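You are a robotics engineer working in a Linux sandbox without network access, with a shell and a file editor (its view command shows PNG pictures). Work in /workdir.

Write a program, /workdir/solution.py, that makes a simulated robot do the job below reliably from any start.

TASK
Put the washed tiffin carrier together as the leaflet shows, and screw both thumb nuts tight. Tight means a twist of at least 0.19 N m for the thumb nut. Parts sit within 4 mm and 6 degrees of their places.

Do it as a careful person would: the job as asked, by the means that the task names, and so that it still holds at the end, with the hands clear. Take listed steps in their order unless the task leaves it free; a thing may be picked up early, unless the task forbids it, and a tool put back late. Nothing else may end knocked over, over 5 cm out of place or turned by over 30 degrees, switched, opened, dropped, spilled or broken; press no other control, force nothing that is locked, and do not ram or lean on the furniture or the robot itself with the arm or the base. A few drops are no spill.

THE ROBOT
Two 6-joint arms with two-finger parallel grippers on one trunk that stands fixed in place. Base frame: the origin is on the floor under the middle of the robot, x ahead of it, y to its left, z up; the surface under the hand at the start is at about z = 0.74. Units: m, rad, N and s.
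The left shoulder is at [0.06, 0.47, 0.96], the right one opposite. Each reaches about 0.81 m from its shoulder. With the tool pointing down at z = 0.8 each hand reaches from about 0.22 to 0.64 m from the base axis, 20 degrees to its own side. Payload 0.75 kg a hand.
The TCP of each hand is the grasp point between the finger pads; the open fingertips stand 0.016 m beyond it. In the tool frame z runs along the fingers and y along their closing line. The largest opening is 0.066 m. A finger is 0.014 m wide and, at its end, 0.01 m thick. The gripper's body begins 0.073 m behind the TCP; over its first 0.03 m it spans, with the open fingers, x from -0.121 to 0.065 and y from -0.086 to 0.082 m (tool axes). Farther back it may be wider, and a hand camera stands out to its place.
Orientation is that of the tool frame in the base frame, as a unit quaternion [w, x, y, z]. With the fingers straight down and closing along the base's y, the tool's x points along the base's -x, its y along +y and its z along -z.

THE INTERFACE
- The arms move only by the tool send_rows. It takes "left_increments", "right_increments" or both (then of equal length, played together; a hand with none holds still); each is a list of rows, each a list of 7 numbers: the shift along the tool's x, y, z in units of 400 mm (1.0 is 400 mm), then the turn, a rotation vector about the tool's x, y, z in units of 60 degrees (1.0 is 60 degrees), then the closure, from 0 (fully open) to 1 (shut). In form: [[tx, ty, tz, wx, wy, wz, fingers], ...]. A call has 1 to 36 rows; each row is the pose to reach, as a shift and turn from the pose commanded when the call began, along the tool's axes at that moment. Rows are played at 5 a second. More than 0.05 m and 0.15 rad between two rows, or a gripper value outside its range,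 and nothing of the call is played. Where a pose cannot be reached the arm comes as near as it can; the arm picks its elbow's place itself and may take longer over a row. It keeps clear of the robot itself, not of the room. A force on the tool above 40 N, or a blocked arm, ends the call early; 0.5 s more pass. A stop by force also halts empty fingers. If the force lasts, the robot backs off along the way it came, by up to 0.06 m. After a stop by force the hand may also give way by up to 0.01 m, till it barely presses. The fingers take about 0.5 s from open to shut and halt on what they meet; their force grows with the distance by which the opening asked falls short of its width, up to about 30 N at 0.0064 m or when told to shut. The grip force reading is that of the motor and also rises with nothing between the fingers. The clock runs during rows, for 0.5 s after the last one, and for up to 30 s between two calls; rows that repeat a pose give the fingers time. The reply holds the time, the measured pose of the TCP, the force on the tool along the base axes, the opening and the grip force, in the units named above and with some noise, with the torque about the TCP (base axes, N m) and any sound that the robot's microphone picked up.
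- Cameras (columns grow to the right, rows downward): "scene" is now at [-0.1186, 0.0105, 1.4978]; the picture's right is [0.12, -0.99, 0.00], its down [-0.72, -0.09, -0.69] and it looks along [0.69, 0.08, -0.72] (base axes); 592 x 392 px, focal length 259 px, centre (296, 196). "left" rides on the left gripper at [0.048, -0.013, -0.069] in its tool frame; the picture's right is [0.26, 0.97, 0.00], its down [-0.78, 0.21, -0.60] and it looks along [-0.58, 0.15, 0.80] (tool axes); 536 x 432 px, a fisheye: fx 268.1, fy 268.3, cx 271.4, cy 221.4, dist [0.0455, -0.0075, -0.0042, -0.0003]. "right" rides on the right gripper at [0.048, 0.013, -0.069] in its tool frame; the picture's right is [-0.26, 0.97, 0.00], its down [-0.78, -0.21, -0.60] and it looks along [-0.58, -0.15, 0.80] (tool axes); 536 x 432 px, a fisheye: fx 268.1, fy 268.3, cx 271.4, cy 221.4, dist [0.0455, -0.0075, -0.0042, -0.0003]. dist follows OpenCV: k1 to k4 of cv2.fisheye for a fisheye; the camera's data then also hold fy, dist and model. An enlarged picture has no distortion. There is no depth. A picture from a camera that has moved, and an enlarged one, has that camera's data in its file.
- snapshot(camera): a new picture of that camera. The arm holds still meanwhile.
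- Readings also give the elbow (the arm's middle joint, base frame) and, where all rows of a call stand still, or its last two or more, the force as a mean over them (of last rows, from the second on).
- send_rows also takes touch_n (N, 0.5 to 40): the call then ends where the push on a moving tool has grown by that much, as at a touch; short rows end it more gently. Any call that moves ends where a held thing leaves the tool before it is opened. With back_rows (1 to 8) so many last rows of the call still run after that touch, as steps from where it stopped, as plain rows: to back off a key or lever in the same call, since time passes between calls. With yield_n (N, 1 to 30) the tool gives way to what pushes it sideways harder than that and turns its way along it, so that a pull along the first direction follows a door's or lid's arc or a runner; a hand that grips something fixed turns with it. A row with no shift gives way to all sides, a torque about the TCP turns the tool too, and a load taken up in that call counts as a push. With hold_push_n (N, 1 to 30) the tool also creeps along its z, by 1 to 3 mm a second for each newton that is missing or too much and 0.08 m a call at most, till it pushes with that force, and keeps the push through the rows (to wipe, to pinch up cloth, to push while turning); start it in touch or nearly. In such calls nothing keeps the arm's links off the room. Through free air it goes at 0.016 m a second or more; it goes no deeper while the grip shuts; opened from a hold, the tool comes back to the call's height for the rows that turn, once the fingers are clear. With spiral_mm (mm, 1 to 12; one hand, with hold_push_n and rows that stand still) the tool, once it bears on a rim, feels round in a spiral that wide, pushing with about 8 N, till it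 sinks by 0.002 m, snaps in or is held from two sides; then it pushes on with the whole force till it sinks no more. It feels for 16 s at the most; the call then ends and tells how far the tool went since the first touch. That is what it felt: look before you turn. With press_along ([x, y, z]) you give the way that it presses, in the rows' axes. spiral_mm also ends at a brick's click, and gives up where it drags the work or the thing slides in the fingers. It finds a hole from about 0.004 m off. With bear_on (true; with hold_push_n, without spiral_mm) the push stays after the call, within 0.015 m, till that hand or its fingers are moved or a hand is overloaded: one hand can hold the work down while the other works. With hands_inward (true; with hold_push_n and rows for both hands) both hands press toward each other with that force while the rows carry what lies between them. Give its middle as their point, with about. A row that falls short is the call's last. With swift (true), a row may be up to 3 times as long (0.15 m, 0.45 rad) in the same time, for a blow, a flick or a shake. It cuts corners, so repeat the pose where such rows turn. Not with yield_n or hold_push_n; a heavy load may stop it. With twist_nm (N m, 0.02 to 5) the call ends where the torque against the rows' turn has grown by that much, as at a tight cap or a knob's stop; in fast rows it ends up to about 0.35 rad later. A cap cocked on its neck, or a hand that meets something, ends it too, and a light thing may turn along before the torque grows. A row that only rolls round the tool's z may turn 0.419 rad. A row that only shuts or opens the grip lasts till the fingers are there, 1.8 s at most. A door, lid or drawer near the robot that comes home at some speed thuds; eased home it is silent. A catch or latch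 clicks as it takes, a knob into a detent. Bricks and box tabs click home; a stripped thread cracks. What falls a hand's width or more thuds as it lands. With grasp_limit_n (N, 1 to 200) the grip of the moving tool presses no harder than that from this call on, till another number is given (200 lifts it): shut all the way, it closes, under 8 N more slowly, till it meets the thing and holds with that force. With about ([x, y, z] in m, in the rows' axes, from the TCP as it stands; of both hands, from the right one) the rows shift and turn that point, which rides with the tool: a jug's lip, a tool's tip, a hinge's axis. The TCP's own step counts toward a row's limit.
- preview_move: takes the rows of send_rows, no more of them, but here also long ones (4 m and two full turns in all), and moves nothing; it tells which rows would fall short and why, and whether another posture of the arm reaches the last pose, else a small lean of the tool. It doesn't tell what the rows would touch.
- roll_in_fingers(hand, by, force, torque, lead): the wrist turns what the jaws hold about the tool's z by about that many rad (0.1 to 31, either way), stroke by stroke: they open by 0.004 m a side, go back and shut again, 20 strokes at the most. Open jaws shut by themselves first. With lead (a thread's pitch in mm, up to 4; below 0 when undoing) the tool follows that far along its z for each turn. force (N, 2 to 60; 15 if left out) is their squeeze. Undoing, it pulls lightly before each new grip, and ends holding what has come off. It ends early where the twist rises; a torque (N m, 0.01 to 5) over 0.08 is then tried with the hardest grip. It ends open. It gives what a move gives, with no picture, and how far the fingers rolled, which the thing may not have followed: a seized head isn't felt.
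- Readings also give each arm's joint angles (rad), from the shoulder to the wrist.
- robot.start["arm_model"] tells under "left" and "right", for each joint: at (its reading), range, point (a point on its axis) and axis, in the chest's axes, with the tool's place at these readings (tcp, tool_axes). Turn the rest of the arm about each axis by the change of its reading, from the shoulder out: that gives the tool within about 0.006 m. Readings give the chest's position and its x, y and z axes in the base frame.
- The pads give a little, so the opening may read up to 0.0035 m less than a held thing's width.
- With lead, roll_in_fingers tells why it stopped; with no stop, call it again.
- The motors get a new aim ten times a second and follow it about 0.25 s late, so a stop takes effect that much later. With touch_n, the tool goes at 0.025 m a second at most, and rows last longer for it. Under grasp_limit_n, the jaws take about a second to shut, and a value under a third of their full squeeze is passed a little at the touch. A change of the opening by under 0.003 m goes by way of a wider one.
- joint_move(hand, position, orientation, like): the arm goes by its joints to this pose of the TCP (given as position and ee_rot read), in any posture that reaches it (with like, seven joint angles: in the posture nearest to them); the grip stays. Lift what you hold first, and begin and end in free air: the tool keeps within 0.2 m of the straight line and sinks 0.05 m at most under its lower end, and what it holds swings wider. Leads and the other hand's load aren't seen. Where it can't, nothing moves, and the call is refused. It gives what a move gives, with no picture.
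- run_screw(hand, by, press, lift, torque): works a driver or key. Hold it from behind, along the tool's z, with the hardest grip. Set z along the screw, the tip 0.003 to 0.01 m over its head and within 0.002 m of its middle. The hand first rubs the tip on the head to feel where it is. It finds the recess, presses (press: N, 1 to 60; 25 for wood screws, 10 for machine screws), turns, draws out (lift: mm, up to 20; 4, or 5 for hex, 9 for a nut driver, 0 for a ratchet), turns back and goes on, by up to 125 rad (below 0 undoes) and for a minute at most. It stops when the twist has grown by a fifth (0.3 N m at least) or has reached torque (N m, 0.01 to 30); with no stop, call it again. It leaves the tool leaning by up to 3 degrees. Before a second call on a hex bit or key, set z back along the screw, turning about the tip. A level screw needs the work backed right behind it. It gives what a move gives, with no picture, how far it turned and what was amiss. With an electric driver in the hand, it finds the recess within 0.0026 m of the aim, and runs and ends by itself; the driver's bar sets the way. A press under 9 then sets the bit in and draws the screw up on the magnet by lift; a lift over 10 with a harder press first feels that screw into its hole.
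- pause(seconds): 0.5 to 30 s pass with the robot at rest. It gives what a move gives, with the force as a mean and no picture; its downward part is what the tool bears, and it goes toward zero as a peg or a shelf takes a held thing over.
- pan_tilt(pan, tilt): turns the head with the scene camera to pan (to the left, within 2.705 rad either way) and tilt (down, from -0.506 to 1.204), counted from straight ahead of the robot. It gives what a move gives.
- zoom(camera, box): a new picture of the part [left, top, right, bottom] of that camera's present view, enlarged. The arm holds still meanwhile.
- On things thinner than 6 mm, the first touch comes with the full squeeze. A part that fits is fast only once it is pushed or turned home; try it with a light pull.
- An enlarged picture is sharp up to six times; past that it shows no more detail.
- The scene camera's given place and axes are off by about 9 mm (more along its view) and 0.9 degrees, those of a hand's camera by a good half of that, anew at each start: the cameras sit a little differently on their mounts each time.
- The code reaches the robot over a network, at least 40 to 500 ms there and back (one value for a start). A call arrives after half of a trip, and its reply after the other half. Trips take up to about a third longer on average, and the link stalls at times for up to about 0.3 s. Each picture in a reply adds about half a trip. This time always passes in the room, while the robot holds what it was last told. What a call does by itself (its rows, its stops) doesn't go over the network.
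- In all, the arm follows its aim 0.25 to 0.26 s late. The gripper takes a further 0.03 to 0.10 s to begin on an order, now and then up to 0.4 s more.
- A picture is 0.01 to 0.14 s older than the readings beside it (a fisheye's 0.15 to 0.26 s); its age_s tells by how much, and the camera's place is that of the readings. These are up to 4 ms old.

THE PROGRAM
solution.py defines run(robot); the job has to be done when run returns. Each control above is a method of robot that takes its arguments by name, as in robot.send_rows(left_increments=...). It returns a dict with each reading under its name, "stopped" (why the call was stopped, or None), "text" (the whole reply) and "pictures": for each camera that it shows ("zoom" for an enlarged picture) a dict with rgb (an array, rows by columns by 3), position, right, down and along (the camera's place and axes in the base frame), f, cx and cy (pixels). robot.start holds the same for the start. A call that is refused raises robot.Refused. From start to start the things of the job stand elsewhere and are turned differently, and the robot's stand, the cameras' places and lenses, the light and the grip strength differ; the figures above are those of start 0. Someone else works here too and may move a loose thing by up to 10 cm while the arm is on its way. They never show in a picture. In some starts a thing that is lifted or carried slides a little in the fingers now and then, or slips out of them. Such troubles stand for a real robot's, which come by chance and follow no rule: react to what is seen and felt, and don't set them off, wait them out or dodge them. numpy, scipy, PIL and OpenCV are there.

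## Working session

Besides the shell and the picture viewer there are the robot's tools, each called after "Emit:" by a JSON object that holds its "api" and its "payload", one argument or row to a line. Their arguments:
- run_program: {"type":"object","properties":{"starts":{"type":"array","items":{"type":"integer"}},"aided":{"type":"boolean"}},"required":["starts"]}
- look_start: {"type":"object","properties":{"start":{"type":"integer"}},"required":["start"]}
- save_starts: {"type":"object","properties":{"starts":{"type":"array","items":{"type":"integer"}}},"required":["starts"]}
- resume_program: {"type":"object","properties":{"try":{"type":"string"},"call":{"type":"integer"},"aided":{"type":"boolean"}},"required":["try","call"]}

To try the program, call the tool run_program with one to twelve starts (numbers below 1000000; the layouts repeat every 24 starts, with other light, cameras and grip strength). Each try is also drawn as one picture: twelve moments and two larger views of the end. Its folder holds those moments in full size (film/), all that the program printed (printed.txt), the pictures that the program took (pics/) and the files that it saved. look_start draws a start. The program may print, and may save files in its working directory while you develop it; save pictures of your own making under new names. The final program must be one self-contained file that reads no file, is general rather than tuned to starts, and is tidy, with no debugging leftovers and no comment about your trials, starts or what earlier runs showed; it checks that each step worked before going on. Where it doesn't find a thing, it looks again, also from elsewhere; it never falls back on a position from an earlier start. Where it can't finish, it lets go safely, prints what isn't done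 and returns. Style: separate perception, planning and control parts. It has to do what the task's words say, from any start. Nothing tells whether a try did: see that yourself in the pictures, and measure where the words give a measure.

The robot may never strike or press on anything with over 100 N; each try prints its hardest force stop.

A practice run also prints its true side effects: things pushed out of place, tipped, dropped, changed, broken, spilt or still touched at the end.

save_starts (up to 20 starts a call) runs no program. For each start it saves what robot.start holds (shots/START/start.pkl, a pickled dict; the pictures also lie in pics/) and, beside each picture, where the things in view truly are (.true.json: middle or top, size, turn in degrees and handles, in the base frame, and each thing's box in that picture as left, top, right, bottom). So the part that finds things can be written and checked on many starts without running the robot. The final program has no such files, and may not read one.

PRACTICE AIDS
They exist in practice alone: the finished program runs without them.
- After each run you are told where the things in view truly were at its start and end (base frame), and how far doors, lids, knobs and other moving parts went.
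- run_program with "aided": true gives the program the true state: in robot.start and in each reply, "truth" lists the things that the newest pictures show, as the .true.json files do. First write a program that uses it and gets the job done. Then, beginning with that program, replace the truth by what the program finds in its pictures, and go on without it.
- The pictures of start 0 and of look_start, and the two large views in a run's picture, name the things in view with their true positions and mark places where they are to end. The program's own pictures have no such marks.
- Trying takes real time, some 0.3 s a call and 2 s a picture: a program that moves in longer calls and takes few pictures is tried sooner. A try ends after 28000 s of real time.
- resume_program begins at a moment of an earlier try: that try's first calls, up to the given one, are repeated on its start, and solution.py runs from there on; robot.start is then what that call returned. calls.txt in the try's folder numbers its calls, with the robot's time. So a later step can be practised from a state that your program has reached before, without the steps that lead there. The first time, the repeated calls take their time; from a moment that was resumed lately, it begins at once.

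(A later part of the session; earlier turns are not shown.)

```bash
cd /workdir; cat dev/p9_job.py
```

```text
from p8_planner import *  #DEV
from contextlib import suppress
from itertools import islice

# ======================================================================================
# Control 2: the steps of the job. Each one checks its result and raises Trouble if it failed.
# ======================================================================================

LOOSE = 34 * MM         # the fingers' opening between two strokes on a nut
SNUG = 22.5 * MM        # the opening asked for while the nut still runs freely
SWEEP = np.pi / 7       # how far they may roll to either side and keep clear of the handle
FOLLOWED = 0.96         # the share of their roll that the nut follows
CLEAR = 170.2 * MM      # the height in the frame of a nut that is well clear of the handle
CLOSE = 168.95 * MM     # and of one that all but touches it
TIGHT = 0.21            # N m beyond the wrist's friction, which leaves a margin over the twist asked for
AMPLE = 0.42            # N m at which the turning stops even if the fingers still hold
ATTEMPTS = 15


class Strokes:
    """The to and fro of the fingers in one turn of a nut, as wide as the handle and the wrist's range allow.

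    A step is the share of the sweep to roll to, the number of its stroke, and the opening.
    """

    def __init__(self, arm):
        self.arm, self.start = arm, arm.command
        low, high = np.clip(arm.linkage.range[5] + (0.05, -0.05) - arm.joints[5], -SWEEP, SWEEP)
        self.count = int(np.ceil(1.99 * np.pi / max(high - low, 0.2)))
        self.middle, self.share = (low + high) / 2, 0.0

    def play(self, steps):
        """Plays the steps, following the thread down, and returns the twist that is read at their end."""
        shares, numbers, openings = np.transpose(steps)
        advances = (numbers + (openings < LOOSE) * (shares + 1) / 2) / self.count * THREAD_PITCH
        rolls = self.middle + shares * np.pi / self.count
        self.arm.play(self.start @ pose(np.outer(advances, EZ), rot(np.outer(rolls, EZ))), 1 - openings / WIDEST)
        self.share = shares[-1]
        return self.arm.twist

    def stroke(self, number, opening, end=1):
        """The fingers open, go back, shut on the nut and turn it to this share of their sweep."""
        start = 1 if number else self.share
        going_back = [(share, number, LOOSE) for share in (start, 0.35, -0.35, -1, -1) if share <= start]
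        return going_back + [(share, number, opening) for share in (-1, -1 / 3, 1 / 3, 1, end) if share <= end]

    def let_go(self, number):
        self.play([(share * self.share, number, LOOSE) for share in (1, 0.5, 0, 0)])

    def friction(self):
        """The twist that is read as the open fingers roll forward."""
        return np.mean([self.play([(share, 0, LOOSE) for share in shares])
                        for shares in ((-0.5, -1, -0.5, -0.5), (0, 0), (0.5, 0.5), (0.9, 0.9))])

    def hard_stroke(self, number, friction):
        """One stroke in thirds, which ends early at ample twist; returns the greatest twist."""
        twists = []
        for steps in (self.stroke(number, 0, -1 / 3), [(1 / 3, number, 0)] * 2, [(1, number, 0)] * 2):
            if max(twists, default=0) < AMPLE:
                twists.append(self.play(steps) - friction)
        DEV.log('stroke', number, 'of', self.count, 'friction %.2f' % friction, np.round(twists, 2)); DEV.truth('nut', near=self.arm.pose)  #DEV
        return max(twists)

    def spin(self, turns):
        """Turns a nut that runs freely by about so many turns; returns by how many."""
        strokes = max(1, round(turns * self.count / FOLLOWED))
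        self.play([step for number in range(strokes) for step in self.stroke(number, SNUG)])
        self.let_go(strokes)
        return strokes * FOLLOWED / self.count

    def wrench(self, turns):
        """Turns the nut till the fingers can give no more, but by so many turns at most; returns the greatest twist."""
        friction, twists = self.friction(), [0.0]
        while len(twists) <= turns * self.count and twists[-1] < AMPLE and np.sum(np.greater(twists, 0.8 * TIGHT)) < 3:
            twists.append(self.hard_stroke(len(twists) - 1, friction))
        self.let_go(len(twists) - 1)
        return max(twists)


def is_tight(nut, times=2):
    """Whether the nut held the last so many times that it was tightened."""
    return len(nut.twists) >= times and min(nut.twists[-times:]) >= TIGHT


class Job:
    def __init__(self, robot):
        self.link, self.scene = Link(robot), Scene()
        DEV.LINK[0], DEV.JOB[0] = self.link, self  #DEV
        self.arms = [Arm(self.link, name) for name in ("left", "right")]
        self.eyes, self.planner = Eyes(self.link, self.scene, self.arms), Planner(self.scene, self.arms)
        self.ready = False

    # ---------------------------------------------------------------- getting about

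    def travel(self, arm, tool):
        arm.follow(self.planner.route(arm, arm.joints_for(tool)))

    def park(self, arm):
        if norm(arm.pose[:3, 3] - parking(arm)[:3, 3]) > 0.04:
            self.travel(arm, parking(arm))

    def release(self, arm):
        """Opens the fingers a little and draws them back, as far as the arm's reach allows."""
        arm.grip(min(arm.opening + 0.018, WIDEST), grasp_limit_n=200)
        arm.hold(None)
        path = arm.straight(arm.pose, backed_off(arm.pose))
        arm.follow(path[:max(1, np.cumprod(arm.linkage.room(path) > 0.1).sum())], speed=0.06)

    def lift(self, arm):
        arm.move(shifted(arm.pose, EZ * (LIFT if arm.held.kind is FRAME else clearing_lift(self.scene, arm.held.pose))))

    def withdraw(self):
        """Gets the hands out of whatever they were doing, empty and clear of everything."""
        for arm in self.arms:
            if arm.command is None:
                arm.fix_command()
            if arm.held and arm.opening < 0.7 * MM:
                arm.held.lose()
                arm.hold(None)
            if self.planner.gaps(arm, 0.02)(arm.joints) < 0.012:
                self.lift(arm) if arm.held else self.release(arm)
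        for arm in sorted(self.arms, key=lambda arm: arm.held is not None):
            if arm.held:
                self.check_scene()
                transfer = self.planner.try_transfer(arm.held, self.planner.stopovers(arm.held), most_stops=0)
                self.put_down(transfer) if transfer else self.lower(arm)
            self.park(arm)

    def lower(self, arm):
        """Sets down what the hand holds right where it is, by feel."""
        arm.fix_command()
        drop = apply(arm.held.pose, arm.held.shape.skin)[:, 2].min() - TABLE_TOP
        with suppress(Trouble):
            arm.follow(arm.straight(arm.pose, shifted(arm.pose, -EZ * drop)), touch_n=6)
        arm.fix_command()
        self.release(arm)

    def give_up(self):
        """Lets go safely, and tells what is not done."""
        for arm in self.arms:
            with suppress(Trouble):
                if arm.held:
                    self.lower(arm)
        with suppress(Trouble):
            if self.ready:
                self.withdraw()
        for item in self.left_undone():
            print("Not done:", item)

    # ---------------------------------------------------------------- looking round

    def get_ready(self):
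        """Parks the arms, learns where their cameras sit, and finds the board and the leaflet."""
        for arm in self.arms:
            arm.fix_command()
            self.eyes.find_mount(arm)
            raised = pose(np.r_[arm.reading[:2, 3], parking(arm)[2, 3]], DOWN)
            arm.follow(arm.joints_for(np.array([raised, parking(arm)])))
        for pan in (0.0, 0.15, -0.15):
            self.eyes.face_table(pan)
            self.ready = self.eyes.find_furniture(self.eyes.overview()) > 0.4
            if self.ready:
                return
        raise Trouble("the board and the leaflet were not found")

    def check_scene(self):
        """Finds anew the stack, and all that the head can see of the loose parts."""
        scene, overview, held = self.scene, self.eyes.overview(), [arm.held for arm in self.arms]
        if scene.tins[0].seated:
            self.eyes.find_stack(overview)
        for part in scene.sequence() if scene.frame.pose is not None else ():
            if not (part.seated or part.seat is None or part in held) and (part.pose is None or scene.over_frame(part.pose)):
                self.eyes.find_on_frame(part)
            if not part.seated and part.kind is not NUT:
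                break
        stack = [part for part in scene.sequence() if part.pose is not None and part not in held and scene.over_frame(part.pose)]
        loose = [part for part in scene.parts if part not in held + stack + [scene.frame] * bool(stack)]
        self.eyes.search(overview, [part for part in loose if part.pose is None or in_sight(overview, part, scene.solids(part))],
                         scene.work_area())
        DEV.show(overview, [scene.board] + scene.solids(scene.trunk), [scene.trunk], 'survey')  #DEV

    def survey(self):
        """Finds the parts, with the hands' cameras where the head fails, and reads the leaflet."""
        scene, eyes = self.scene, self.eyes
        missing = lambda: [part for part in scene.parts if part.pose is None]
        self.check_scene()
        for arm in self.arms:
            for lookout in lookouts(arm)[:2] if not arm.error.postures else ():
                self.look_from(arm, lookout, missing())
            self.park(arm)
        for poses in zip(*map(lookouts, self.arms)):
            for arm, lookout in zip(self.arms, poses):
                if missing():
                    self.look_from(arm, lookout, missing())
                    self.park(arm)
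        for nut in scene.nuts:
            if nut.pose is not None and not nut.seated and (tilt_of(nut.pose) > 0 or scene.on_rim(nut)):
                self.look_closely(nut)
        if scene.lid.seat is None and all(tin.pose is not None for tin in scene.tins):
            self.read_leaflet()
        if scene.lid.seat is None or scene.frame.pose is None:
            raise Trouble("the frame and the tins were not all found")

    def look_from(self, arm, lookout, parts):
        try:
            self.travel(arm, lookout)
        except Trouble:
            if arm.command is None:
                raise
            return
        self.eyes.observe([arm])
        if parts:
            self.eyes.search(self.eyes.hand_view(arm), parts, self.scene.work_area())

    def look_closely(self, nut):
        """Makes sure how a nut lies that seems tipped over or may be propped on the board's rim."""
        arm, tool = self.planner.viewpoint(nut)
        self.travel(arm, tool)
        self.eyes.examine(arm, nut)
        self.park(arm)

    def read_leaflet(self):
        scene, eyes = self.scene, self.eyes
        order = stacking_order(eyes.close_up([scene.leaflet]), scene.leaflet, scene.tins)
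        for arm in self.arms:
            if order is None:
                self.look_from(arm, lookouts(arm)[0], [])
                order = stacking_order(eyes.close_up([scene.leaflet], eyes.hand_view(arm)), scene.leaflet, scene.tins)
                self.park(arm)
        if order is None:
            raise Trouble("the order of the tins could not be read from the leaflet")
        scene.set_order(order)

    # ---------------------------------------------------------------- moving parts

    def place_frame(self):
        """Stands the frame where both hands can work on it."""
        frame = self.scene.frame
        for station in islice(self.planner.stations(), 0, 60, 6):
            self.make_room(station)
            step = difference(station, frame.pose)
            if norm(step[:3]) < 0.01 and norm(step[3:]) < 5 * DEG:
                return
            if self.planner.try_transfer(frame, station[None]):
                self.bring(frame, lambda: station[None])
                return self.make_room(frame.pose)
        raise Trouble("there is no place for the frame that both hands reach")

    def make_room(self, station):
        """Puts aside the small parts that would be hard to get at beside a stack on this station."""
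        with self.scene.foreseen(station, self.scene.nuts[0]):
            self.planner.share_rods()
        for part in [*self.scene.nuts, self.scene.handle]:
            if part.pose is not None and len(places := self.planner.waiting_places(part, station)):
                DEV.log('===== aside', part.name); DEV.checkpoint(self)  #DEV
                self.bring(part, lambda: places)

    def bring(self, part, goals, seats=False):
        """Brings the part to one of the poses that goals() gives, with new grips on the way if need be."""
        for _ in range(4):
            self.take(part, lambda: self.planner.transfer(part, goals(), seats))
            transfer = self.planner.transfer(part, goals(), seats)
            self.put_on(transfer) if transfer.seats else self.put_down(transfer)
            self.planner.failed.pop()
            if transfer.seats or np.abs(goals() - transfer.goal).max((1, 2)).min() < 1e-6:
                self.planner.failed.clear()
                return
        raise Trouble(f"no good grip on the {part.name} came about")

    def approach(self, part, plan):
        """Brings the open hand before the part; the plan is made anew if the part lies otherwise than thought."""
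        for _ in range(4):
            transfer, thought = plan(), part.pose
            arm, hover = transfer.arm, lambda: backed_off(part.pose @ transfer.grasp)
            self.park(self.planner.other(arm))
            arm.grip(transfer.opening)
            self.travel(arm, hover())
            if not self.eyes.examine(arm, part):
                raise Trouble(f"the {part.name} is not where it was")
            if part.kind.round and part.pose[:3, 2] @ thought[:3, 2] > np.cos(12 * DEG):
                part.pose = pose(part.pose[:3, 3], rot(cross(thought[:3, 2], part.pose[:3, 2])) @ thought[:3, :3])
            change = difference(part.pose, thought)
            if norm(change[:3]) < 0.02 and norm(change[3:]) < 12 * DEG:
                if norm(change[:3]) > 0.006:
                    arm.move(hover())
                    self.eyes.observe([arm], [part])
                return transfer
        raise Trouble(f"the {part.name} was not seen for certain")

    def take(self, part, plan):
        transfer = self.approach(part, plan)
        arm, tool = transfer.arm, part.pose @ transfer.grasp
        self.planner.failed.append((arm, transfer.grasp))
        arm.move(backed_off(tool, 0.035), tool)
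        DEV.log('at grasp', DEV.fmt(difference(arm.pose, tool)))  #DEV
        arm.grip(0)
        DEV.log('gripped', arm.opening, self.link.readings[arm.name + '_finger_force'], DEV.fmt(difference(arm.pose, tool)))  #DEV
        arm.hold(part)
        if arm.opening < 0.7 * MM:
            raise Trouble(f"the fingers missed the {part.name}")
        self.lift(arm)
        fit = self.eyes.observe([arm], [part], head=True)[0]
        DEV.log('in hand', arm.opening, DEV.fmt(difference(arm.in_hand, inverse(transfer.grasp)))); DEV.truth(part.name, near=part.pose)  #DEV
        if fit < GOOD_FIT - 0.1:
            raise Trouble(f"the {part.name} did not come with the hand")

    def put_down(self, transfer):
        arm, part = transfer.arm, transfer.arm.held
        tool = lambda height: shifted(transfer.goal, EZ * height) @ inverse(arm.in_hand)
        self.travel(arm, tool(LIFT))
        self.eyes.observe([arm], [part], head=True)
        arm.move(tool(0.015), shifted(self.planner.off_the_table(arm, tool(0)), -EZ * 2 * MM), speed=0.04)
        self.release(arm)
        part.pose = transfer.goal
        fit = self.eyes.observe([arm], [part], head=True)[0]
        DEV.log('put down', '%.2f' % fit, DEV.fmt(difference(part.pose, transfer.goal))); DEV.truth(part.name, near=part.pose)  #DEV
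        if fit < GOOD_FIT:
            raise Trouble(f"the {part.name} did not stay where it was put")

    def put_on(self, transfer):
        """Threads the part on to the rods, or lays it between them, while the other hand's camera watches."""
        arm, part, scene, frame = transfer.arm, transfer.arm.held, self.scene, self.scene.frame
        seat, watcher = inverse(frame.pose) @ transfer.goal, self.planner.other(arm)
        tool = lambda height: frame.pose @ shifted(seat, EZ * height) @ inverse(arm.in_hand)
        holes = np.outer((1, -1), EX * ROD_X * (not part.kind.round)) + EZ * LUG_LOW * (part.kind is TIN)
        mouth = 0.012 if part.kind is LID else ROD_TOP - seat[2, 3] - holes[0, 2]       # where the holes meet the rods
        entered = max(mouth - 0.01, -0.001)

        def look():
            """How far the holes are off sideways, and how high over its seat the part is."""
            fits = self.eyes.observe([arm, watcher], [part, frame], head=True)
            off = apply(inverse(frame.pose @ seat) @ part.pose, holes) - holes
            DEV.log('look', DEV.fmt(difference(inverse(frame.pose @ seat) @ part.pose, pose())), 'miss %.1f' % (np.linalg.norm(off[:, :2], axis=1).max() * 1000), 'mouth %.0f' % (mouth * 1000), np.round(fits, 2))  #DEV
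            if fits[0] < GOOD_FIT - 0.1 or fits[1] < GOOD_FIT:
                raise Trouble(f"the {part.name} or the frame is not where it should be")
            return np.linalg.norm(off[:, :2], axis=1).max(), off[:, 2].max()

        self.travel(arm, tool(clearing_lift(scene, transfer.goal)))
        self.travel(watcher, self.planner.watching_pose(watcher, apply(frame.pose @ seat, holes + EZ * mouth)))
        look()
        for _ in range(8):
            arm.move(tool(mouth + 0.02), tool(mouth + 0.007), speed=0.04)
            if look()[0] > 2.5 * MM:
                continue
            arm.move(tool(mouth + 0.003), tool(entered), speed=0.03)
            DEV.log('peck', DEV.fmt(difference(inverse(frame.pose @ seat) @ part.pose, pose())))  #DEV
            if part.kind is NUT and scene.off_seat(part)[0][2] > mouth - 3 * MM:
                arm.feel_for_hole()
                DEV.log('spiral', self.link.readings.get(f'the {arm.name} tool went since the first touch'))  #DEV
            if look()[1] < mouth - 4 * MM:
                break
        else:
            raise Trouble(f"the {part.name} did not go on to the rods")
        if entered > 0:
            arm.move(tool(-0.004), speed=0.05)
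        self.release(arm)
        part.pose = frame.pose @ seat
        look()
        DEV.truth(part.name, near=part.pose); DEV.truth('frame')  #DEV
        part.seated = scene.sits_right(part)
        if not part.seated:
            raise Trouble(f"the {part.name} does not sit right")

    # ---------------------------------------------------------------- screwing

    def see_stack(self, arms, nut):
        fits = self.eyes.observe(arms, [nut, self.scene.handle], head=True)
        DEV.log('stack', np.round(fits, 2), 'nut z %.1f' % ((inverse(self.scene.frame.pose) @ nut.pose)[2, 3] * 1000)); DEV.truth('nut', near=nut.pose); DEV.truth('frame')  #DEV
        if min(fits) < GOOD_FIT - 0.1:
            raise Trouble("the carrier or its nut is not where it was")

    def reach_nut(self, arm, nut, lean=0.0, watchers=()):
        """Sets the open fingers round a nut that sits on its rod."""
        tool = lambda: self.planner.nut_tool(nut, lean)
        if norm(difference(tool(), arm.pose)[:3]) > 0.012:
            arm.grip(LOOSE + 6 * MM)
            self.travel(arm, backed_off(tool(), OVER_NUT))
            self.see_stack([arm, *watchers], nut)
            arm.move(backed_off(tool(), 0.025), tool(), speed=0.04)
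        for _ in range(3):
            self.see_stack([arm, *watchers], nut)
            step = difference(tool(), arm.pose)
            DEV.log('at nut', DEV.fmt(-step))  #DEV
            if norm(step[:3]) < 1.5 * MM and norm(step[3:]) < 2 * DEG:
                return
            arm.move(tool(), speed=0.02)
            if norm(step[:3]) < 4 * MM:
                return

    def run_down(self, nut, height):
        """Screws the nut down to this height in the frame, with a light grip."""
        turns_left = lambda: (nut.seat[2, 3] - height) / THREAD_PITCH
        if turns_left() < 0.1:
            return
        arm = self.planner.arm_for(nut)
        watcher = self.planner.other(arm)
        self.travel(watcher, self.planner.watching_pose(watcher, nut.pose[None, :3, 3]))
        while turns_left() >= 0.1:
            self.reach_nut(arm, nut, watchers=[watcher])
            nut.seat[2, 3] -= THREAD_PITCH * Strokes(arm).spin(turns_left() if turns_left() < 1.5 else FOLLOWED)
        self.release(arm)
        self.check_height(nut, [arm, watcher])

    def check_height(self, nut, arms):
        self.see_stack(arms, nut)
        if (lag := self.scene.off_seat(nut)[0][2]) > 2 * MM:
            nut.seat[2, 3], nut.twists = min(nut.seat[2, 3] + lag, THREAD_START), []
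            raise Trouble("the nut has not gone down its rod")

    def tighten(self, nut, other):
        """Turns the nut hard, while the other hand steadies the carrier by the other nut.

        Till that one bears as well, it gets a part of a turn only, or it would lever the handle up.
        """
        arm, steadier = self.planner.arm_for(nut), self.planner.arm_for(other)
        self.travel(arm, backed_off(self.planner.nut_tool(nut), OVER_NUT))
        self.reach_nut(steadier, other, STEADY_LEAN)
        steadier.grip(0, grasp_limit_n=8)
        self.reach_nut(arm, nut)
        nut.twists.append(Strokes(arm).wrench(1 if is_tight(other, times=1) else 0.3))
        self.release(arm)
        self.release(steadier)
        self.check_height(nut, [arm, steadier])

    # ---------------------------------------------------------------- the whole

    def assemble(self):
        """Takes the steps that are still open, in the leaflet's order."""
        scene = self.scene
        if not scene.tins[0].seated:
            DEV.log('===== frame'); DEV.checkpoint(self)  #DEV
            self.place_frame()
        for part in scene.sequence():
            if part.pose is None:
                raise Trouble(f"a {part.name} was not found")
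            if not part.seated:
                DEV.log('=====', part.name); DEV.checkpoint(self)  #DEV
                if part.kind is NUT:
                    self.planner.share_rods()
                self.bring(part, lambda: seat_poses(scene, part), seats=True)
            if part.kind is NUT:
                self.run_down(part, CLOSE if all(nut.seated for nut in scene.nuts) else CLEAR)
        self.run_down(scene.nuts[0], CLOSE)
        while not all(map(is_tight, scene.nuts)):
            nut, other = sorted(scene.nuts, key=lambda nut: len(nut.twists))
            if len(nut.twists) == 8:
                raise Trouble("the nuts do not come tight")
            DEV.log('===== tighten'); DEV.checkpoint(self)  #DEV
            self.tighten(nut, other)

    def left_undone(self):
        return ([f"a {part.name} is not in its place" for part in self.scene.parts if part.kind is not FRAME and not part.seated] +
                ["a nut is not tight" for nut in self.scene.nuts if not is_tight(nut)])


def run(robot):
    robot = DEV.Recorder(robot)  #DEV
    work(Job(robot))
    DEV.probe(globals())  #DEV


def work(job):
    """Looks, does what is still to do and looks again, till all is done or the attempts are used up."""
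    for _ in range(ATTEMPTS):
        try:
            job.withdraw() if job.ready else job.get_ready()
            job.survey()
            if not job.left_undone():
                return
            job.assemble()
        except Trouble as trouble:
            print("Trouble:", trouble)
            DEV.log('TROUBLE', trouble); DEV.troubled()  #DEV
    job.give_up()
```

```bash
cd /workdir; cat dev/devtools.py; cat dev/sol_dev.py; cat dev/build.py; cat dev/header.txt; ls runs | tail -20; df -h /workdir | tail -1
```

```text
import os,cv2,numpy as np,time,pickle
from dbg import overlay,fmt
N=[0]; LINK=[None]; SHOW=[True]
def log(*a):
    L=LINK[0]; t=L.readings.get('time_s',0) if L else 0
    with open('log.txt','a') as f: print('%6.1f #%d'%(t,getattr(L,'calls',0)),*a,file=f)
def show(view,things,screens,tag):
    if not SHOW[0]: return
    N[0]+=1; os.makedirs('ov',exist_ok=True)
    cv2.imwrite(f'ov/{N[0]:03d}_{tag}.jpg',overlay(view,things,screens,s=2 if view.size[0]<700 else 1),[1,88]); log('   picture',N[0])
def truth(name,zmin=0,near=None):
    L=LINK[0]
    for t in L.readings.get('truth',[]) or []:
        if name in t['name'] and t['centre'][2]>zmin and (near is None or np.linalg.norm(near[:3,3]-t['centre'])<(0.12 if name=='frame' else 0.055)): log('   truth',t['name'],t['centre'],t.get('yaw'),t.get('tilt'),t.get('foot_top_z'))
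TROUBLES=[0,7]
def troubled():
    TROUBLES[0]+=1
    if TROUBLES[0]>=TROUBLES[1]: raise End('too many troubles')
def state(job):
    S=job.scene
    return dict(parts=[{k:v for k,v in vars(p).items() if k not in('kind','shape')} for p in S.parts],order=[S.parts.index(t) for t in S.tins],board=S.board.pose,trunk=S.trunk.pose,leaflet=S.leaflet.pose,whole=job.eyes.whole,nuts=[S.parts.index(t) for t in S.nuts],
        arms=[{k:(S.parts.index(v) if k=='held' and v else v) for k,v in vars(a).items() if k!='link'} for a in job.arms],calls=job.link.calls,readings={k:v for k,v in job.link.readings.items() if k in('arm_model','chest position','pictures')})
JOB=[None]
def dump(tag,**info):
    """Appends the state before a perception step to states.pkl."""
    job=JOB[0]
    if job is None or not SHOW[0]: return
    st=state(job); st['whole']=job.eyes.whole.camera.pose; st['readings']=None; S=job.scene
    ix=lambda v:[ix(x) for x in v] if isinstance(v,(list,tuple)) else S.parts.index(v) if any(v is p for p in S.parts) else job.arms.index(v) if any(v is a for a in job.arms) else v
    with open('states.pkl','ab') as f: pickle.dump((tag,job.link.calls,{k:ix(v) for k,v in info.items()},st),f)
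def states(folder):
    with open(folder+'/states.pkl','rb') as f:
        while True:
            try: yield pickle.load(f)
            except EOFError: return
def checkpoint(job):
    job.eyes.whole._maps={}
def restore(job,st):
    S=job.scene; S.trunk.pose=st.get('trunk',S.trunk.pose); S.board.pose=st['board']; S.leaflet.pose=st['leaflet']; job.eyes.whole=st['whole']; job.eyes.whole.name='scene'; job.link.calls=st['calls']
    for p,d in zip(S.parts,st['parts']): vars(p).update(d)
    S.tins=[S.parts[i] for i in st['order']]; S.nuts=[S.parts[i] for i in st['nuts']]
    for a,d in zip(job.arms,st['arms']):
        vars(a).update(d)
        if d['held'] is not None: a.held=S.parts[d['held']]
class Recorder:
    """Wraps the robot and writes every reply to tape.pkl."""
    def __init__(s,robot):
        s.robot=robot; s.Refused=robot.Refused; s.start=robot.start; s.f=open('tape.pkl','wb'); s.put('start',{},robot.start)
    def put(s,name,args,r):
        r=dict(r); r['pictures']={k:dict(p,rgb=cv2.imencode('.png',np.asarray(p['rgb']))[1]) for k,p in (r.get('pictures') or {}).items()}
        pickle.dump((name,args,r),s.f); s.f.flush()
    def __getattr__(s,name):
        def call(**a):
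            r=getattr(s.robot,name)(**a); s.put(name,a,r); return r
        return call
def tape(folder):
    out=[]
    with open(folder+'/tape.pkl','rb') as f:
        while True:
            try: out.append(pickle.load(f))
            except EOFError: return out
def unpack(r): return dict(r,pictures={k:dict(p,rgb=cv2.imdecode(p['rgb'],1)) for k,p in r['pictures'].items()})
class End(BaseException): pass
class Replay:
    class Refused(Exception): pass
    def __init__(s,folder,first=0,last=10**9):
        s.T=tape(folder); s.start=dict(unpack(s.T[0][2])); s.i=first; s.last=min(last,len(s.T)-1)
        for n,a,r in s.T[1:first+1]: s.start.update({k:v for k,v in r.items() if k!='pictures'})
    def __getattr__(s,name):
        def call(**a):
            s.i+=1
            if s.i>s.last: raise End('end of tape')
            n,_,r=s.T[s.i]
            if n!=name: raise End(f'tape has {n} at {s.i}, asked {name}')
            return unpack(r)
        return call
def resume(Job,robot,folder,call,first=None):
    st=pickle.load(open(f'/workdir/runs/{folder}/state{call}.pkl','rb')); R=Recorder(robot)
    now=dict(robot.start); R.start=dict(now,**{k:v for k,v in Replay('/workdir/runs/'+(first or folder)).start.items()})
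    job=Job(R); job.link.readings.update(now); restore(job,st); return job
PROBE=[True]
def probe(G):
    """Undoes each nut in small steps and logs the twist."""
    job=JOB[0]
    if not PROBE[0] or job.left_undone() or not job.link.robot.start.get('truth'): return
    log('===== probe')
    for nut,other in (job.scene.nuts,job.scene.nuts[::-1]):
        arm,steadier=job.planner.arm_for(nut),job.planner.arm_for(other)
        job.travel(arm,G['backed_off'](job.planner.nut_tool(nut),G['OVER_NUT'])); job.reach_nut(steadier,other,G['STEADY_LEAN']); steadier.grip(0,grasp_limit_n=8); job.reach_nut(arm,nut)
        S=G['Strokes'](arm); L=G['LOOSE']
        f=np.mean([S.play([(s,0,L) for s in ss]) for ss in ((0.5,1,0.5,0.5),(0,0),(-0.5,-0.5))])
        for k in range(3):
            S.play([(s,0,L) for s in (-0.35,0.35,1,1)]+[(1,0,0)]*2); out=[]
            for s in (0.7,0.4,0,-0.5,-1):
                t=S.play([(s,0,0)]*2)-f
                y=[u['yaw'] for u in job.link.readings['truth'] if 'nut' in u['name'] and np.linalg.norm(arm.pose[:3,3]-u['centre'])<0.05]
                out.append('%.2f@%s'%(t,y and int(y[0])))
            log('undo',arm.name,k,'f %.2f'%f,' '.join(out)); S.play([(-1,0,L)]*2)
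        S.let_go(0); job.release(arm); job.release(steadier)
import sys,os; os.environ['OMP_NUM_THREADS']=os.environ['OPENBLAS_NUM_THREADS']='1'; sys.path.insert(0,'/workdir/dev')
from p9_job import *
"""Joins dev/p1..p9 into one tidy file."""
import glob,re,sys,ast
imports=[]; body=[]
for f in sorted(glob.glob('/workdir/dev/p[1-9]_*.py')):
    L=[l.rstrip() for l in open(f) if '#DEV' not in l]
    imports+=[l for l in L if re.match(r'(import|from) ',l)]
    body.append('\n'.join(l for l in L if not re.match(r'(import|from) ',l)).strip())
froms={}; plain=set()
for l in imports:
    m=re.match(r'from (\S+) import (.*)',l)
    if m: froms.setdefault(m[1],set()).update(x.strip() for x in m[2].split(','))
    else: plain.add(l)
line=lambda k:f"from {k} import {', '.join(sorted(froms[k]))}"
head=[line(k) for k in sorted(froms) if not k.startswith('scipy')]+['']+sorted(plain)+[line(k) for k in sorted(froms) if k.startswith('scipy')]
text=open('/workdir/dev/header.txt').read()+'\n'.join(head)+'\n\n'+'\n\n\n'.join(body)+'\n'
text=re.sub(r'\n{4,}','\n\n\n',text)
ast.parse(text); assert 'DEV' not in text.replace('DEVIATIONS','')
out=sys.argv[1] if len(sys.argv)>1 else '/workdir/solution.py'
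open(out,'w').write(text); print(out,len(text.splitlines()),'lines, longest',max(map(len,text.splitlines())))
"""Puts a tiffin carrier together as its leaflet shows, and screws both thumb nuts tight.

Perception fits edge models of the parts to the pictures of all three cameras. Planning picks
the grasps, the frame's place and the arms' ways. Control moves the soft arms, corrects them by
sight, checks each step, and takes the job up again from a new look when a step has failed.
"""

031_start25
031_start31
031_start35
031_start37
031_start48
031_start50
031_start54
031_start63
032_start75
032_start76
032_start77
032_start80
032_start81
032_start82
032_start84
032_start86
032_start88
032_start89
032_start90
032_start95
/dev/vda        252G   12G   70G  14% /
```

```bash
cd /workdir; for r in runs/032_start*; do echo "== $r"; grep -e undo -e TROUBLE $r/log.txt | cut -c1-150; done
```

```text
== runs/032_start75
 266.3 #123 TROUBLE the right arm was stopped: stopped in row 12 (right hand): the held thing left the tool; the commanded pose is now the measured on
 375.8 #190 TROUBLE the tin did not go on to the rods
 506.2 #271 TROUBLE the tin did not go on to the rods
 830.9 #455 TROUBLE the left arm was stopped: stopped in row 9 (left hand): the held thing left the tool; the commanded pose is now the measured one
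 859.6 #470 TROUBLE the left arm was stopped: stopped in row 9 (left hand): the held thing left the tool; the commanded pose is now the measured one
1640.5 #839 TROUBLE the left arm was stopped: stopped in row 2 (left hand): the held thing left the tool; the commanded pose is now the measured one
1835.4 #956 undo left 0 f -0.08 -0.05@-118 -0.04@-110 -0.04@-100 -0.05@-87 -0.01@-74
1844.6 #963 undo left 1 f -0.08 -0.07@-67 -0.02@-59 -0.05@-49 -0.04@-36 -0.01@-23
1853.6 #970 undo left 2 f -0.08 -0.03@-16 -0.01@-9 -0.04@2 -0.01@15 -0.01@28
1909.8 #1006 undo right 0 f -0.07 -0.16@1 -0.16@8 -0.10@18 -0.10@31 -0.06@44
1919.0 #1013 undo right 1 f -0.07 -0.03@52 -0.04@60 -0.03@70 -0.07@83 -0.06@95
1928.2 #1020 undo right 2 f -0.07 -0.04@103 -0.01@111 -0.03@122 -0.05@135 -0.03@147
== runs/032_start76
1399.5 #665 TROUBLE the carrier or its nut is not where it was
1538.0 #736 undo right 0 f -0.07 -0.28@-70 -0.41@-70 -0.35@-70 -0.26@-69 -0.16@-69
1547.9 #743 undo right 1 f -0.07 -0.32@-70 -0.42@-69 -0.38@-69 -0.27@-69 -0.02@-69
1557.9 #750 undo right 2 f -0.07 -0.26@-69 -0.40@-69 -0.35@-69 -0.27@-69 -0.14@-69
1609.6 #781 undo left 0 f -0.05 -0.30@-90 -0.42@-83 -0.38@-73 -0.31@-60 -0.23@-48
1619.1 #788 undo left 1 f -0.05 -0.12@-44 -0.16@-43 -0.20@-38 -0.24@-26 -0.28@-13
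1629.6 #795 undo left 2 f -0.05 -0.20@-6 -0.24@1 -0.25@12 -0.25@24 -0.23@37
== runs/032_start77
1027.2 #472 TROUBLE the left arm was stopped: stopped in row 2 (left hand): the held thing left the tool; the commanded pose is now the measured one
1324.4 #649 undo left 0 f -0.05 -0.18@-103 -0.48@-103 -0.37@-93 -0.25@-79 -0.23@-67
1333.7 #656 undo left 1 f -0.05 -0.20@-59 -0.16@-51 -0.15@-41 -0.11@-28 -0.09@-15
1343.0 #663 undo left 2 f -0.05 -0.06@-9 -0.08@-1 -0.08@9 -0.08@22 -0.12@34
1393.8 #695 undo right 0 f -0.06 -0.01@-160 -0.03@-154 -0.00@-146 -0.04@-135 -0.00@-125
1403.4 #702 undo right 1 f -0.06 -0.03@-120 0.01@-114 -0.02@-106 -0.01@-96 -0.03@-86
1412.4 #709 undo right 2 f -0.06 -0.02@-81 -0.03@-75 -0.04@-67 -0.02@-57 -0.03@-47
== runs/032_start80
1220.4 #534 TROUBLE the left arm was stopped: stopped in row 2 (left hand): the held thing left the tool; the commanded pose is now the measured one
1438.2 #652 TROUBLE the left arm was stopped: stopped in row 2 (left hand): the held thing left the tool; the commanded pose is now the measured one
== runs/032_start81
1410.0 #608 undo left 0 f -0.07 -0.30@-40 -0.32@-35 -0.28@-24 -0.18@-12 -0.15@1
1420.7 #615 undo left 1 f -0.07 -0.15@8 -0.12@16 -0.05@26 -0.08@39 -0.06@52
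1431.6 #622 undo left 2 f -0.07 -0.02@59 0.00@66 -0.08@76 -0.04@89 -0.04@102
1487.0 #653 undo right 0 f -0.05 -0.14@-31 -0.15@-29 -0.10@-18 -0.10@-6 -0.07@7
1498.1 #660 undo right 1 f -0.05 -0.00@15 -0.05@22 -0.05@33 -0.04@46 -0.03@58
1509.0 #667 undo right 2 f -0.05 -0.06@66 -0.02@73 -0.04@84 -0.01@97 -0.03@109
== runs/032_start82
 289.9 #147 TROUBLE the left arm was stopped: stopped in row 10 (left hand): the held thing left the tool; the commanded pose is now the measured one
1201.6 #615 TROUBLE the left arm was stopped: stopped in row 2 (left hand): the held thing left the tool; the commanded pose is now the measured one
1496.5 #810 undo left 0 f -0.08 -0.07@-92 -0.08@-84 -0.01@-74 -0.03@-61 -0.07@-49
1504.9 #817 undo left 1 f -0.08 -0.08@-41 -0.07@-33 -0.06@-23 -0.06@-10 -0.05@3
1513.1 #824 undo left 2 f -0.08 -0.01@9 -0.04@17 -0.03@27 -0.05@40 -0.03@53
1559.8 #857 undo right 0 f -0.07 -0.14@-153 -0.32@-152 -0.19@-152 -0.14@-152 -0.29@-152
1568.3 #864 undo right 1 f -0.07 -0.12@-151 -0.34@-151 -0.31@-150 -0.22@-150 0.01@-150
1576.6 #871 undo right 2 f -0.07 -0.08@-150 -0.29@-150 -0.26@-150 -0.19@-150 -0.10@-150
== runs/032_start84
1310.8 #655 undo left 0 f -0.06 -0.45@-106 -0.38@-98 -0.28@-87 -0.23@-75 -0.16@-62
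1320.0 #662 undo left 1 f -0.06 -0.14@-54 -0.17@-47 -0.09@-37 -0.08@-24 -0.04@-10
1329.2 #669 undo left 2 f -0.06 -0.11@-3 -0.07@4 -0.10@14 -0.09@27 -0.08@40
1380.8 #702 undo right 0 f -0.04 -0.25@16 -0.19@23 -0.13@32 -0.11@44 -0.04@55
1389.8 #709 undo right 1 f -0.04 0.00@61 -0.03@68 -0.02@77 -0.02@88 -0.02@100
1399.0 #716 undo right 2 f -0.04 -0.06@106 -0.04@113 -0.06@122 -0.05@133 -0.06@144
== runs/032_start86
 479.2 #248 TROUBLE the left arm was stopped: stopped in row 9 (left hand): the held thing left the tool; the commanded pose is now the measured one
1457.2 #686 TROUBLE the left arm was stopped: stopped in row 2 (left hand): the held thing left the tool; the commanded pose is now the measured one
1646.0 #798 undo left 0 f -0.09 -0.18@-145 -0.31@-144 -0.21@-144 -0.18@-144 -0.27@-143
1655.4 #805 undo left 1 f -0.09 -0.07@-143 -0.30@-143 -0.25@-142 -0.10@-142 -0.28@-142
1664.8 #812 undo left 2 f -0.09 -0.12@-142 -0.29@-142 -0.24@-141 -0.14@-141 -0.25@-141
1711.9 #844 undo right 0 f -0.05 -0.20@147 -0.28@147 -0.38@151 -0.27@158 -0.18@165
1720.9 #851 undo right 1 f -0.05 -0.24@169 -0.23@173 -0.15@179 -0.15@-175 -0.10@-168
1729.8 #858 undo right 2 f -0.05 -0.12@-164 -0.09@-160 -0.10@-155 -0.08@-148 -0.11@-141
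== runs/032_start88
 653.6 #350 TROUBLE the nut is not where it was
1222.1 #657 undo left 0 f -0.07 -0.43@12 -0.32@20 -0.32@30 -0.26@43 -0.19@56
1230.6 #664 undo left 1 f -0.07 -0.10@63 -0.08@71 -0.14@81 -0.07@94 -0.09@107
1239.1 #671 undo left 2 f -0.07 -0.08@114 -0.03@122 -0.09@132 -0.09@145 -0.06@157
1284.5 #703 undo right 0 f -0.08 -0.21@-159 -0.18@-153 -0.05@-145 -0.05@-135 -0.05@-125
1293.1 #710 undo right 1 f -0.08 -0.05@-120 -0.07@-113 -0.05@-105 -0.03@-95 -0.01@-85
1301.5 #717 undo right 2 f -0.08 -0.01@-80 0.02@-74 -0.03@-66 -0.05@-56 0.01@-46
== runs/032_start89
 326.6 #181 TROUBLE the tin did not go on to the rods
1525.9 #783 undo right 0 f -0.04 -0.07@-17 -0.06@-11 -0.06@-1 -0.06@10 -0.05@21
1534.9 #790 undo right 1 f -0.04 -0.02@27 -0.07@34 -0.04@43 -0.03@54 -0.04@65
1543.9 #797 undo right 2 f -0.04 -0.06@71 -0.06@78 -0.06@87 -0.00@98 -0.11@109
1589.7 #828 undo left 0 f -0.07 -0.17@29 -0.18@30 -0.19@39 -0.14@52 -0.09@65
1598.7 #835 undo left 1 f -0.07 -0.07@72 -0.07@80 -0.05@90 -0.05@103 -0.05@116
1608.1 #842 undo left 2 f -0.07 -0.02@123 -0.06@131 -0.02@141 0.02@154 -0.01@167
== runs/032_start90
1288.2 #638 undo right 0 f -0.05 -0.16@41 -0.15@41 -0.13@41 -0.23@47 -0.21@58
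1297.0 #645 undo right 1 f -0.05 -0.10@59 -0.22@60 -0.16@68 -0.11@80 -0.10@91
1306.2 #652 undo right 2 f -0.05 -0.10@97 -0.09@104 -0.09@113 -0.02@124 -0.04@135
1352.9 #683 undo left 0 f -0.07 -0.16@110 -0.06@117 -0.09@127 -0.11@140 -0.02@153
1361.9 #690 undo left 1 f -0.07 -0.07@160 -0.05@168 -0.02@178 -0.02@-169 0.00@-156
1370.9 #697 undo left 2 f -0.07 0.01@-148 -0.01@-141 -0.03@-130 -0.00@-118 -0.03@-105
== runs/032_start95
 582.1 #270 TROUBLE the left arm was stopped: stopped in row 9 (left hand): the held thing left the tool; the commanded pose is now the measured one
1563.5 #749 undo right 0 f -0.06 -0.15@29 -0.18@29 -0.38@29 -0.31@29 -0.11@29
1572.8 #756 undo right 1 f -0.06 -0.11@30 -0.14@30 -0.45@31 -0.34@31 -0.29@31
1582.3 #763 undo right 2 f -0.06 -0.20@31 -0.04@31 -0.43@31 -0.31@32 -0.23@33
1634.7 #796 undo left 0 f -0.06 -0.13@-71 -0.36@-70 -0.34@-60 -0.21@-47 -0.14@-34
1643.9 #803 undo left 1 f -0.06 -0.18@-27 -0.23@-20 -0.22@-9 -0.17@3 -0.18@17
1653.5 #810 undo left 2 f -0.06 -0.09@23 -0.15@31 -0.14@41 -0.13@54 -0.10@67
```

```bash
cd /workdir; cat dev/strokes.py; python dev/strokes.py runs/032_start75 runs/032_start76 2>&1 | head -80; ls runs/032_start75
```

```text
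import sys,re
for run in sys.argv[1:]:
    print('####',run); on=False; last=None; L=open('/workdir/runs/%s/log.txt'%run).read().split('\n')
    for i,l in enumerate(L):
        if '===== tighten' in l: on=True; print(l)
        if not on: continue
        if 'TROUBLE' in l: print(l[:150])
        if ' stroke ' in l:
            m=re.search(r'\] (-?[\d.]+) \d+ \[',L[i+1]); a=float(m.group(1)) if m else None
            d='' if last is None or a is None else '%4.0f'%(-((a-last+180)%360-180))
            print('  ',l[7:].replace('friction','f'),'turn',d, L[i+1].split('nut')[-1][:24]); last=a
        elif 'truth thumb nut' in l and ' stack ' in L[i-1]:
            last=float(re.search(r'\] (-?[\d.]+) \d+ \[',l).group(1))
#### runs/032_start75
Traceback (most recent call last):
  File "/workdir/dev/strokes.py", line 3, in <module>
    print('####',run); on=False; last=None; L=open('/workdir/runs/%s/log.txt'%run).read().split('\n')
                                              ~~~~^^^^^^^^^^^^^^^^^^^^^^^^^^^^^^^^
FileNotFoundError: [Errno 2] No such file or directory: '/workdir/runs/runs/032_start75/log.txt'
calls.txt
film
film.png
log.txt
ov
pics
printed.txt
solution.py
state107.pkl
state135.pkl
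state217.pkl
state298.pkl
state349.pkl
state36.pkl
state416.pkl
state448.pkl
state464.pkl
state479.pkl
state510.pkl
state54.pkl
state595.pkl
state735.pkl
state771.pkl
state806.pkl
state849.pkl
state887.pkl
states.pkl
tape.pkl
```

```bash
cd /workdir; python dev/strokes.py 032_start75 032_start82 032_start89 2>&1 | cut -c1-130
```

```text
#### 032_start75
1476.6 #735 ===== tighten
   #759 stroke 0 of 7 f 0.07 [0.06 0.05 0.08] turn   51  [0.381, 0.057, 0.927] -
   #762 stroke 1 of 7 f 0.07 [0.05 0.21 0.36] turn   31  [0.382, 0.058, 0.927] -
1535.7 #771 ===== tighten
   #797 stroke 0 of 7 f 0.06 [0.47] turn    2  [0.369, -0.089, 0.927] 
1588.1 #806 ===== tighten
   #836 stroke 0 of 7 f 0.10 [0.41 0.21 0.35] turn   -0  [0.382, 0.057, 0.927] -
1640.5 #839 TROUBLE the left arm was stopped: stopped in row 2 (left hand): the held thing left the tool; the commanded pose is no
1660.5 #849 ===== tighten
   #878 stroke 0 of 7 f 0.07 [0.47] turn    4  [0.383, 0.056, 0.927] -
1720.1 #887 ===== tighten
   #912 stroke 0 of 7 f 0.05 [0.44] turn    2  [0.368, -0.091, 0.927] 
#### 032_start82
1053.9 #515 ===== tighten
   #542 stroke 0 of 7 f 0.07 [-0.01  0.06  0.06] turn   51  [0.366, 0.043, 0.927] 2
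   #545 stroke 1 of 7 f 0.07 [0.08 0.06 0.08] turn   50  [0.367, 0.043, 0.927] -
1113.6 #554 ===== tighten
   #578 stroke 0 of 7 f 0.06 [0.08 0.04 0.09] turn   51  [0.357, -0.103, 0.927] 
   #581 stroke 1 of 7 f 0.06 [0.1  0.05 0.05] turn   51  [0.357, -0.103, 0.927] 
1163.8 #590 ===== tighten
1201.6 #615 TROUBLE the left arm was stopped: stopped in row 2 (left hand): the held thing left the tool; the commanded pose is no
1221.2 #625 ===== tighten
   #650 stroke 0 of 7 f 0.07 [0.06 0.09 0.07] turn   50  [0.365, 0.042, 0.927] -
   #653 stroke 1 of 7 f 0.07 [0.06 0.19 0.31] turn   18  [0.366, 0.042, 0.927] -
1278.9 #662 ===== tighten
   #686 stroke 0 of 7 f 0.07 [0.33 0.21 0.08] turn   -1  [0.361, -0.103, 0.93] -
   #689 stroke 1 of 7 f 0.07 [0.31 0.25 0.13] turn   -0  [0.362, -0.103, 0.93] -
   #692 stroke 2 of 7 f 0.07 [0.25 0.21 0.11] turn   -0  [0.361, -0.103, 0.929] 
1334.4 #701 ===== tighten
   #725 stroke 0 of 7 f 0.06 [0.29 0.15 0.33] turn   -0  [0.366, 0.043, 0.927] -
   #728 stroke 1 of 7 f 0.06 [0.22 0.22 0.28] turn    1  [0.367, 0.043, 0.927] -
   #731 stroke 2 of 7 f 0.06 [ 0.22  0.11 -0.03] turn    1  [0.369, 0.043, 0.927] -
1389.0 #740 ===== tighten
   #764 stroke 0 of 7 f 0.07 [0.35 0.21 0.12] turn   -2  [0.362, -0.102, 0.93] -
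   #767 stroke 1 of 7 f 0.07 [0.3  0.24 0.07] turn   -0  [0.361, -0.103, 0.929] 
   #770 stroke 2 of 7 f 0.07 [0.33 0.17 0.1 ] turn   -1  [0.364, -0.104, 0.929] 
#### 032_start89
1172.1 #560 ===== tighten
   #584 stroke 0 of 8 f 0.06 [0.03 0.08 0.06] turn   44  [0.369, -0.058, 0.927] 
   #587 stroke 1 of 8 f 0.06 [0.06 0.07 0.09] turn   45  [0.369, -0.058, 0.927] 
1232.1 #596 ===== tighten
   #620 stroke 0 of 7 f 0.06 [0.21 0.2  0.08] turn   -0  [0.382, 0.089, 0.927] 3
   #623 stroke 1 of 7 f 0.06 [0.24 0.22 0.09] turn    2  [0.384, 0.089, 0.927] 2
1287.7 #632 ===== tighten
   #656 stroke 0 of 8 f 0.06 [0.07 0.03 0.07] turn   44  [0.368, -0.058, 0.927] 
   #659 stroke 1 of 8 f 0.06 [0.08 0.25 0.15] turn   24  [0.368, -0.058, 0.927] 
   #662 stroke 2 of 8 f 0.06 [0.16 0.24 0.13] turn   -0  [0.368, -0.058, 0.927] 
   #665 stroke 3 of 8 f 0.06 [0.2  0.26 0.13] turn   -0  [0.368, -0.058, 0.927] 
1353.3 #674 ===== tighten
   #697 stroke 0 of 7 f 0.05 [0.21 0.19 0.17] turn   -0  [0.384, 0.089, 0.927] 2
   #700 stroke 1 of 7 f 0.05 [0.23 0.17 0.24] turn   -0  [0.384, 0.09, 0.927] 29
   #703 stroke 2 of 7 f 0.05 [0.23 0.13 0.23] turn    1  [0.384, 0.09, 0.927] 28
1409.2 #712 ===== tighten
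   #736 stroke 0 of 8 f 0.06 [0.13 0.24 0.15] turn   -0  [0.367, -0.057, 0.927] 
   #739 stroke 1 of 8 f 0.06 [0.15 0.26 0.15] turn   -0  [0.367, -0.057, 0.927] 
   #742 stroke 2 of 8 f 0.06 [0.12 0.2  0.14] turn   -0  [0.367, -0.057, 0.927] 
```

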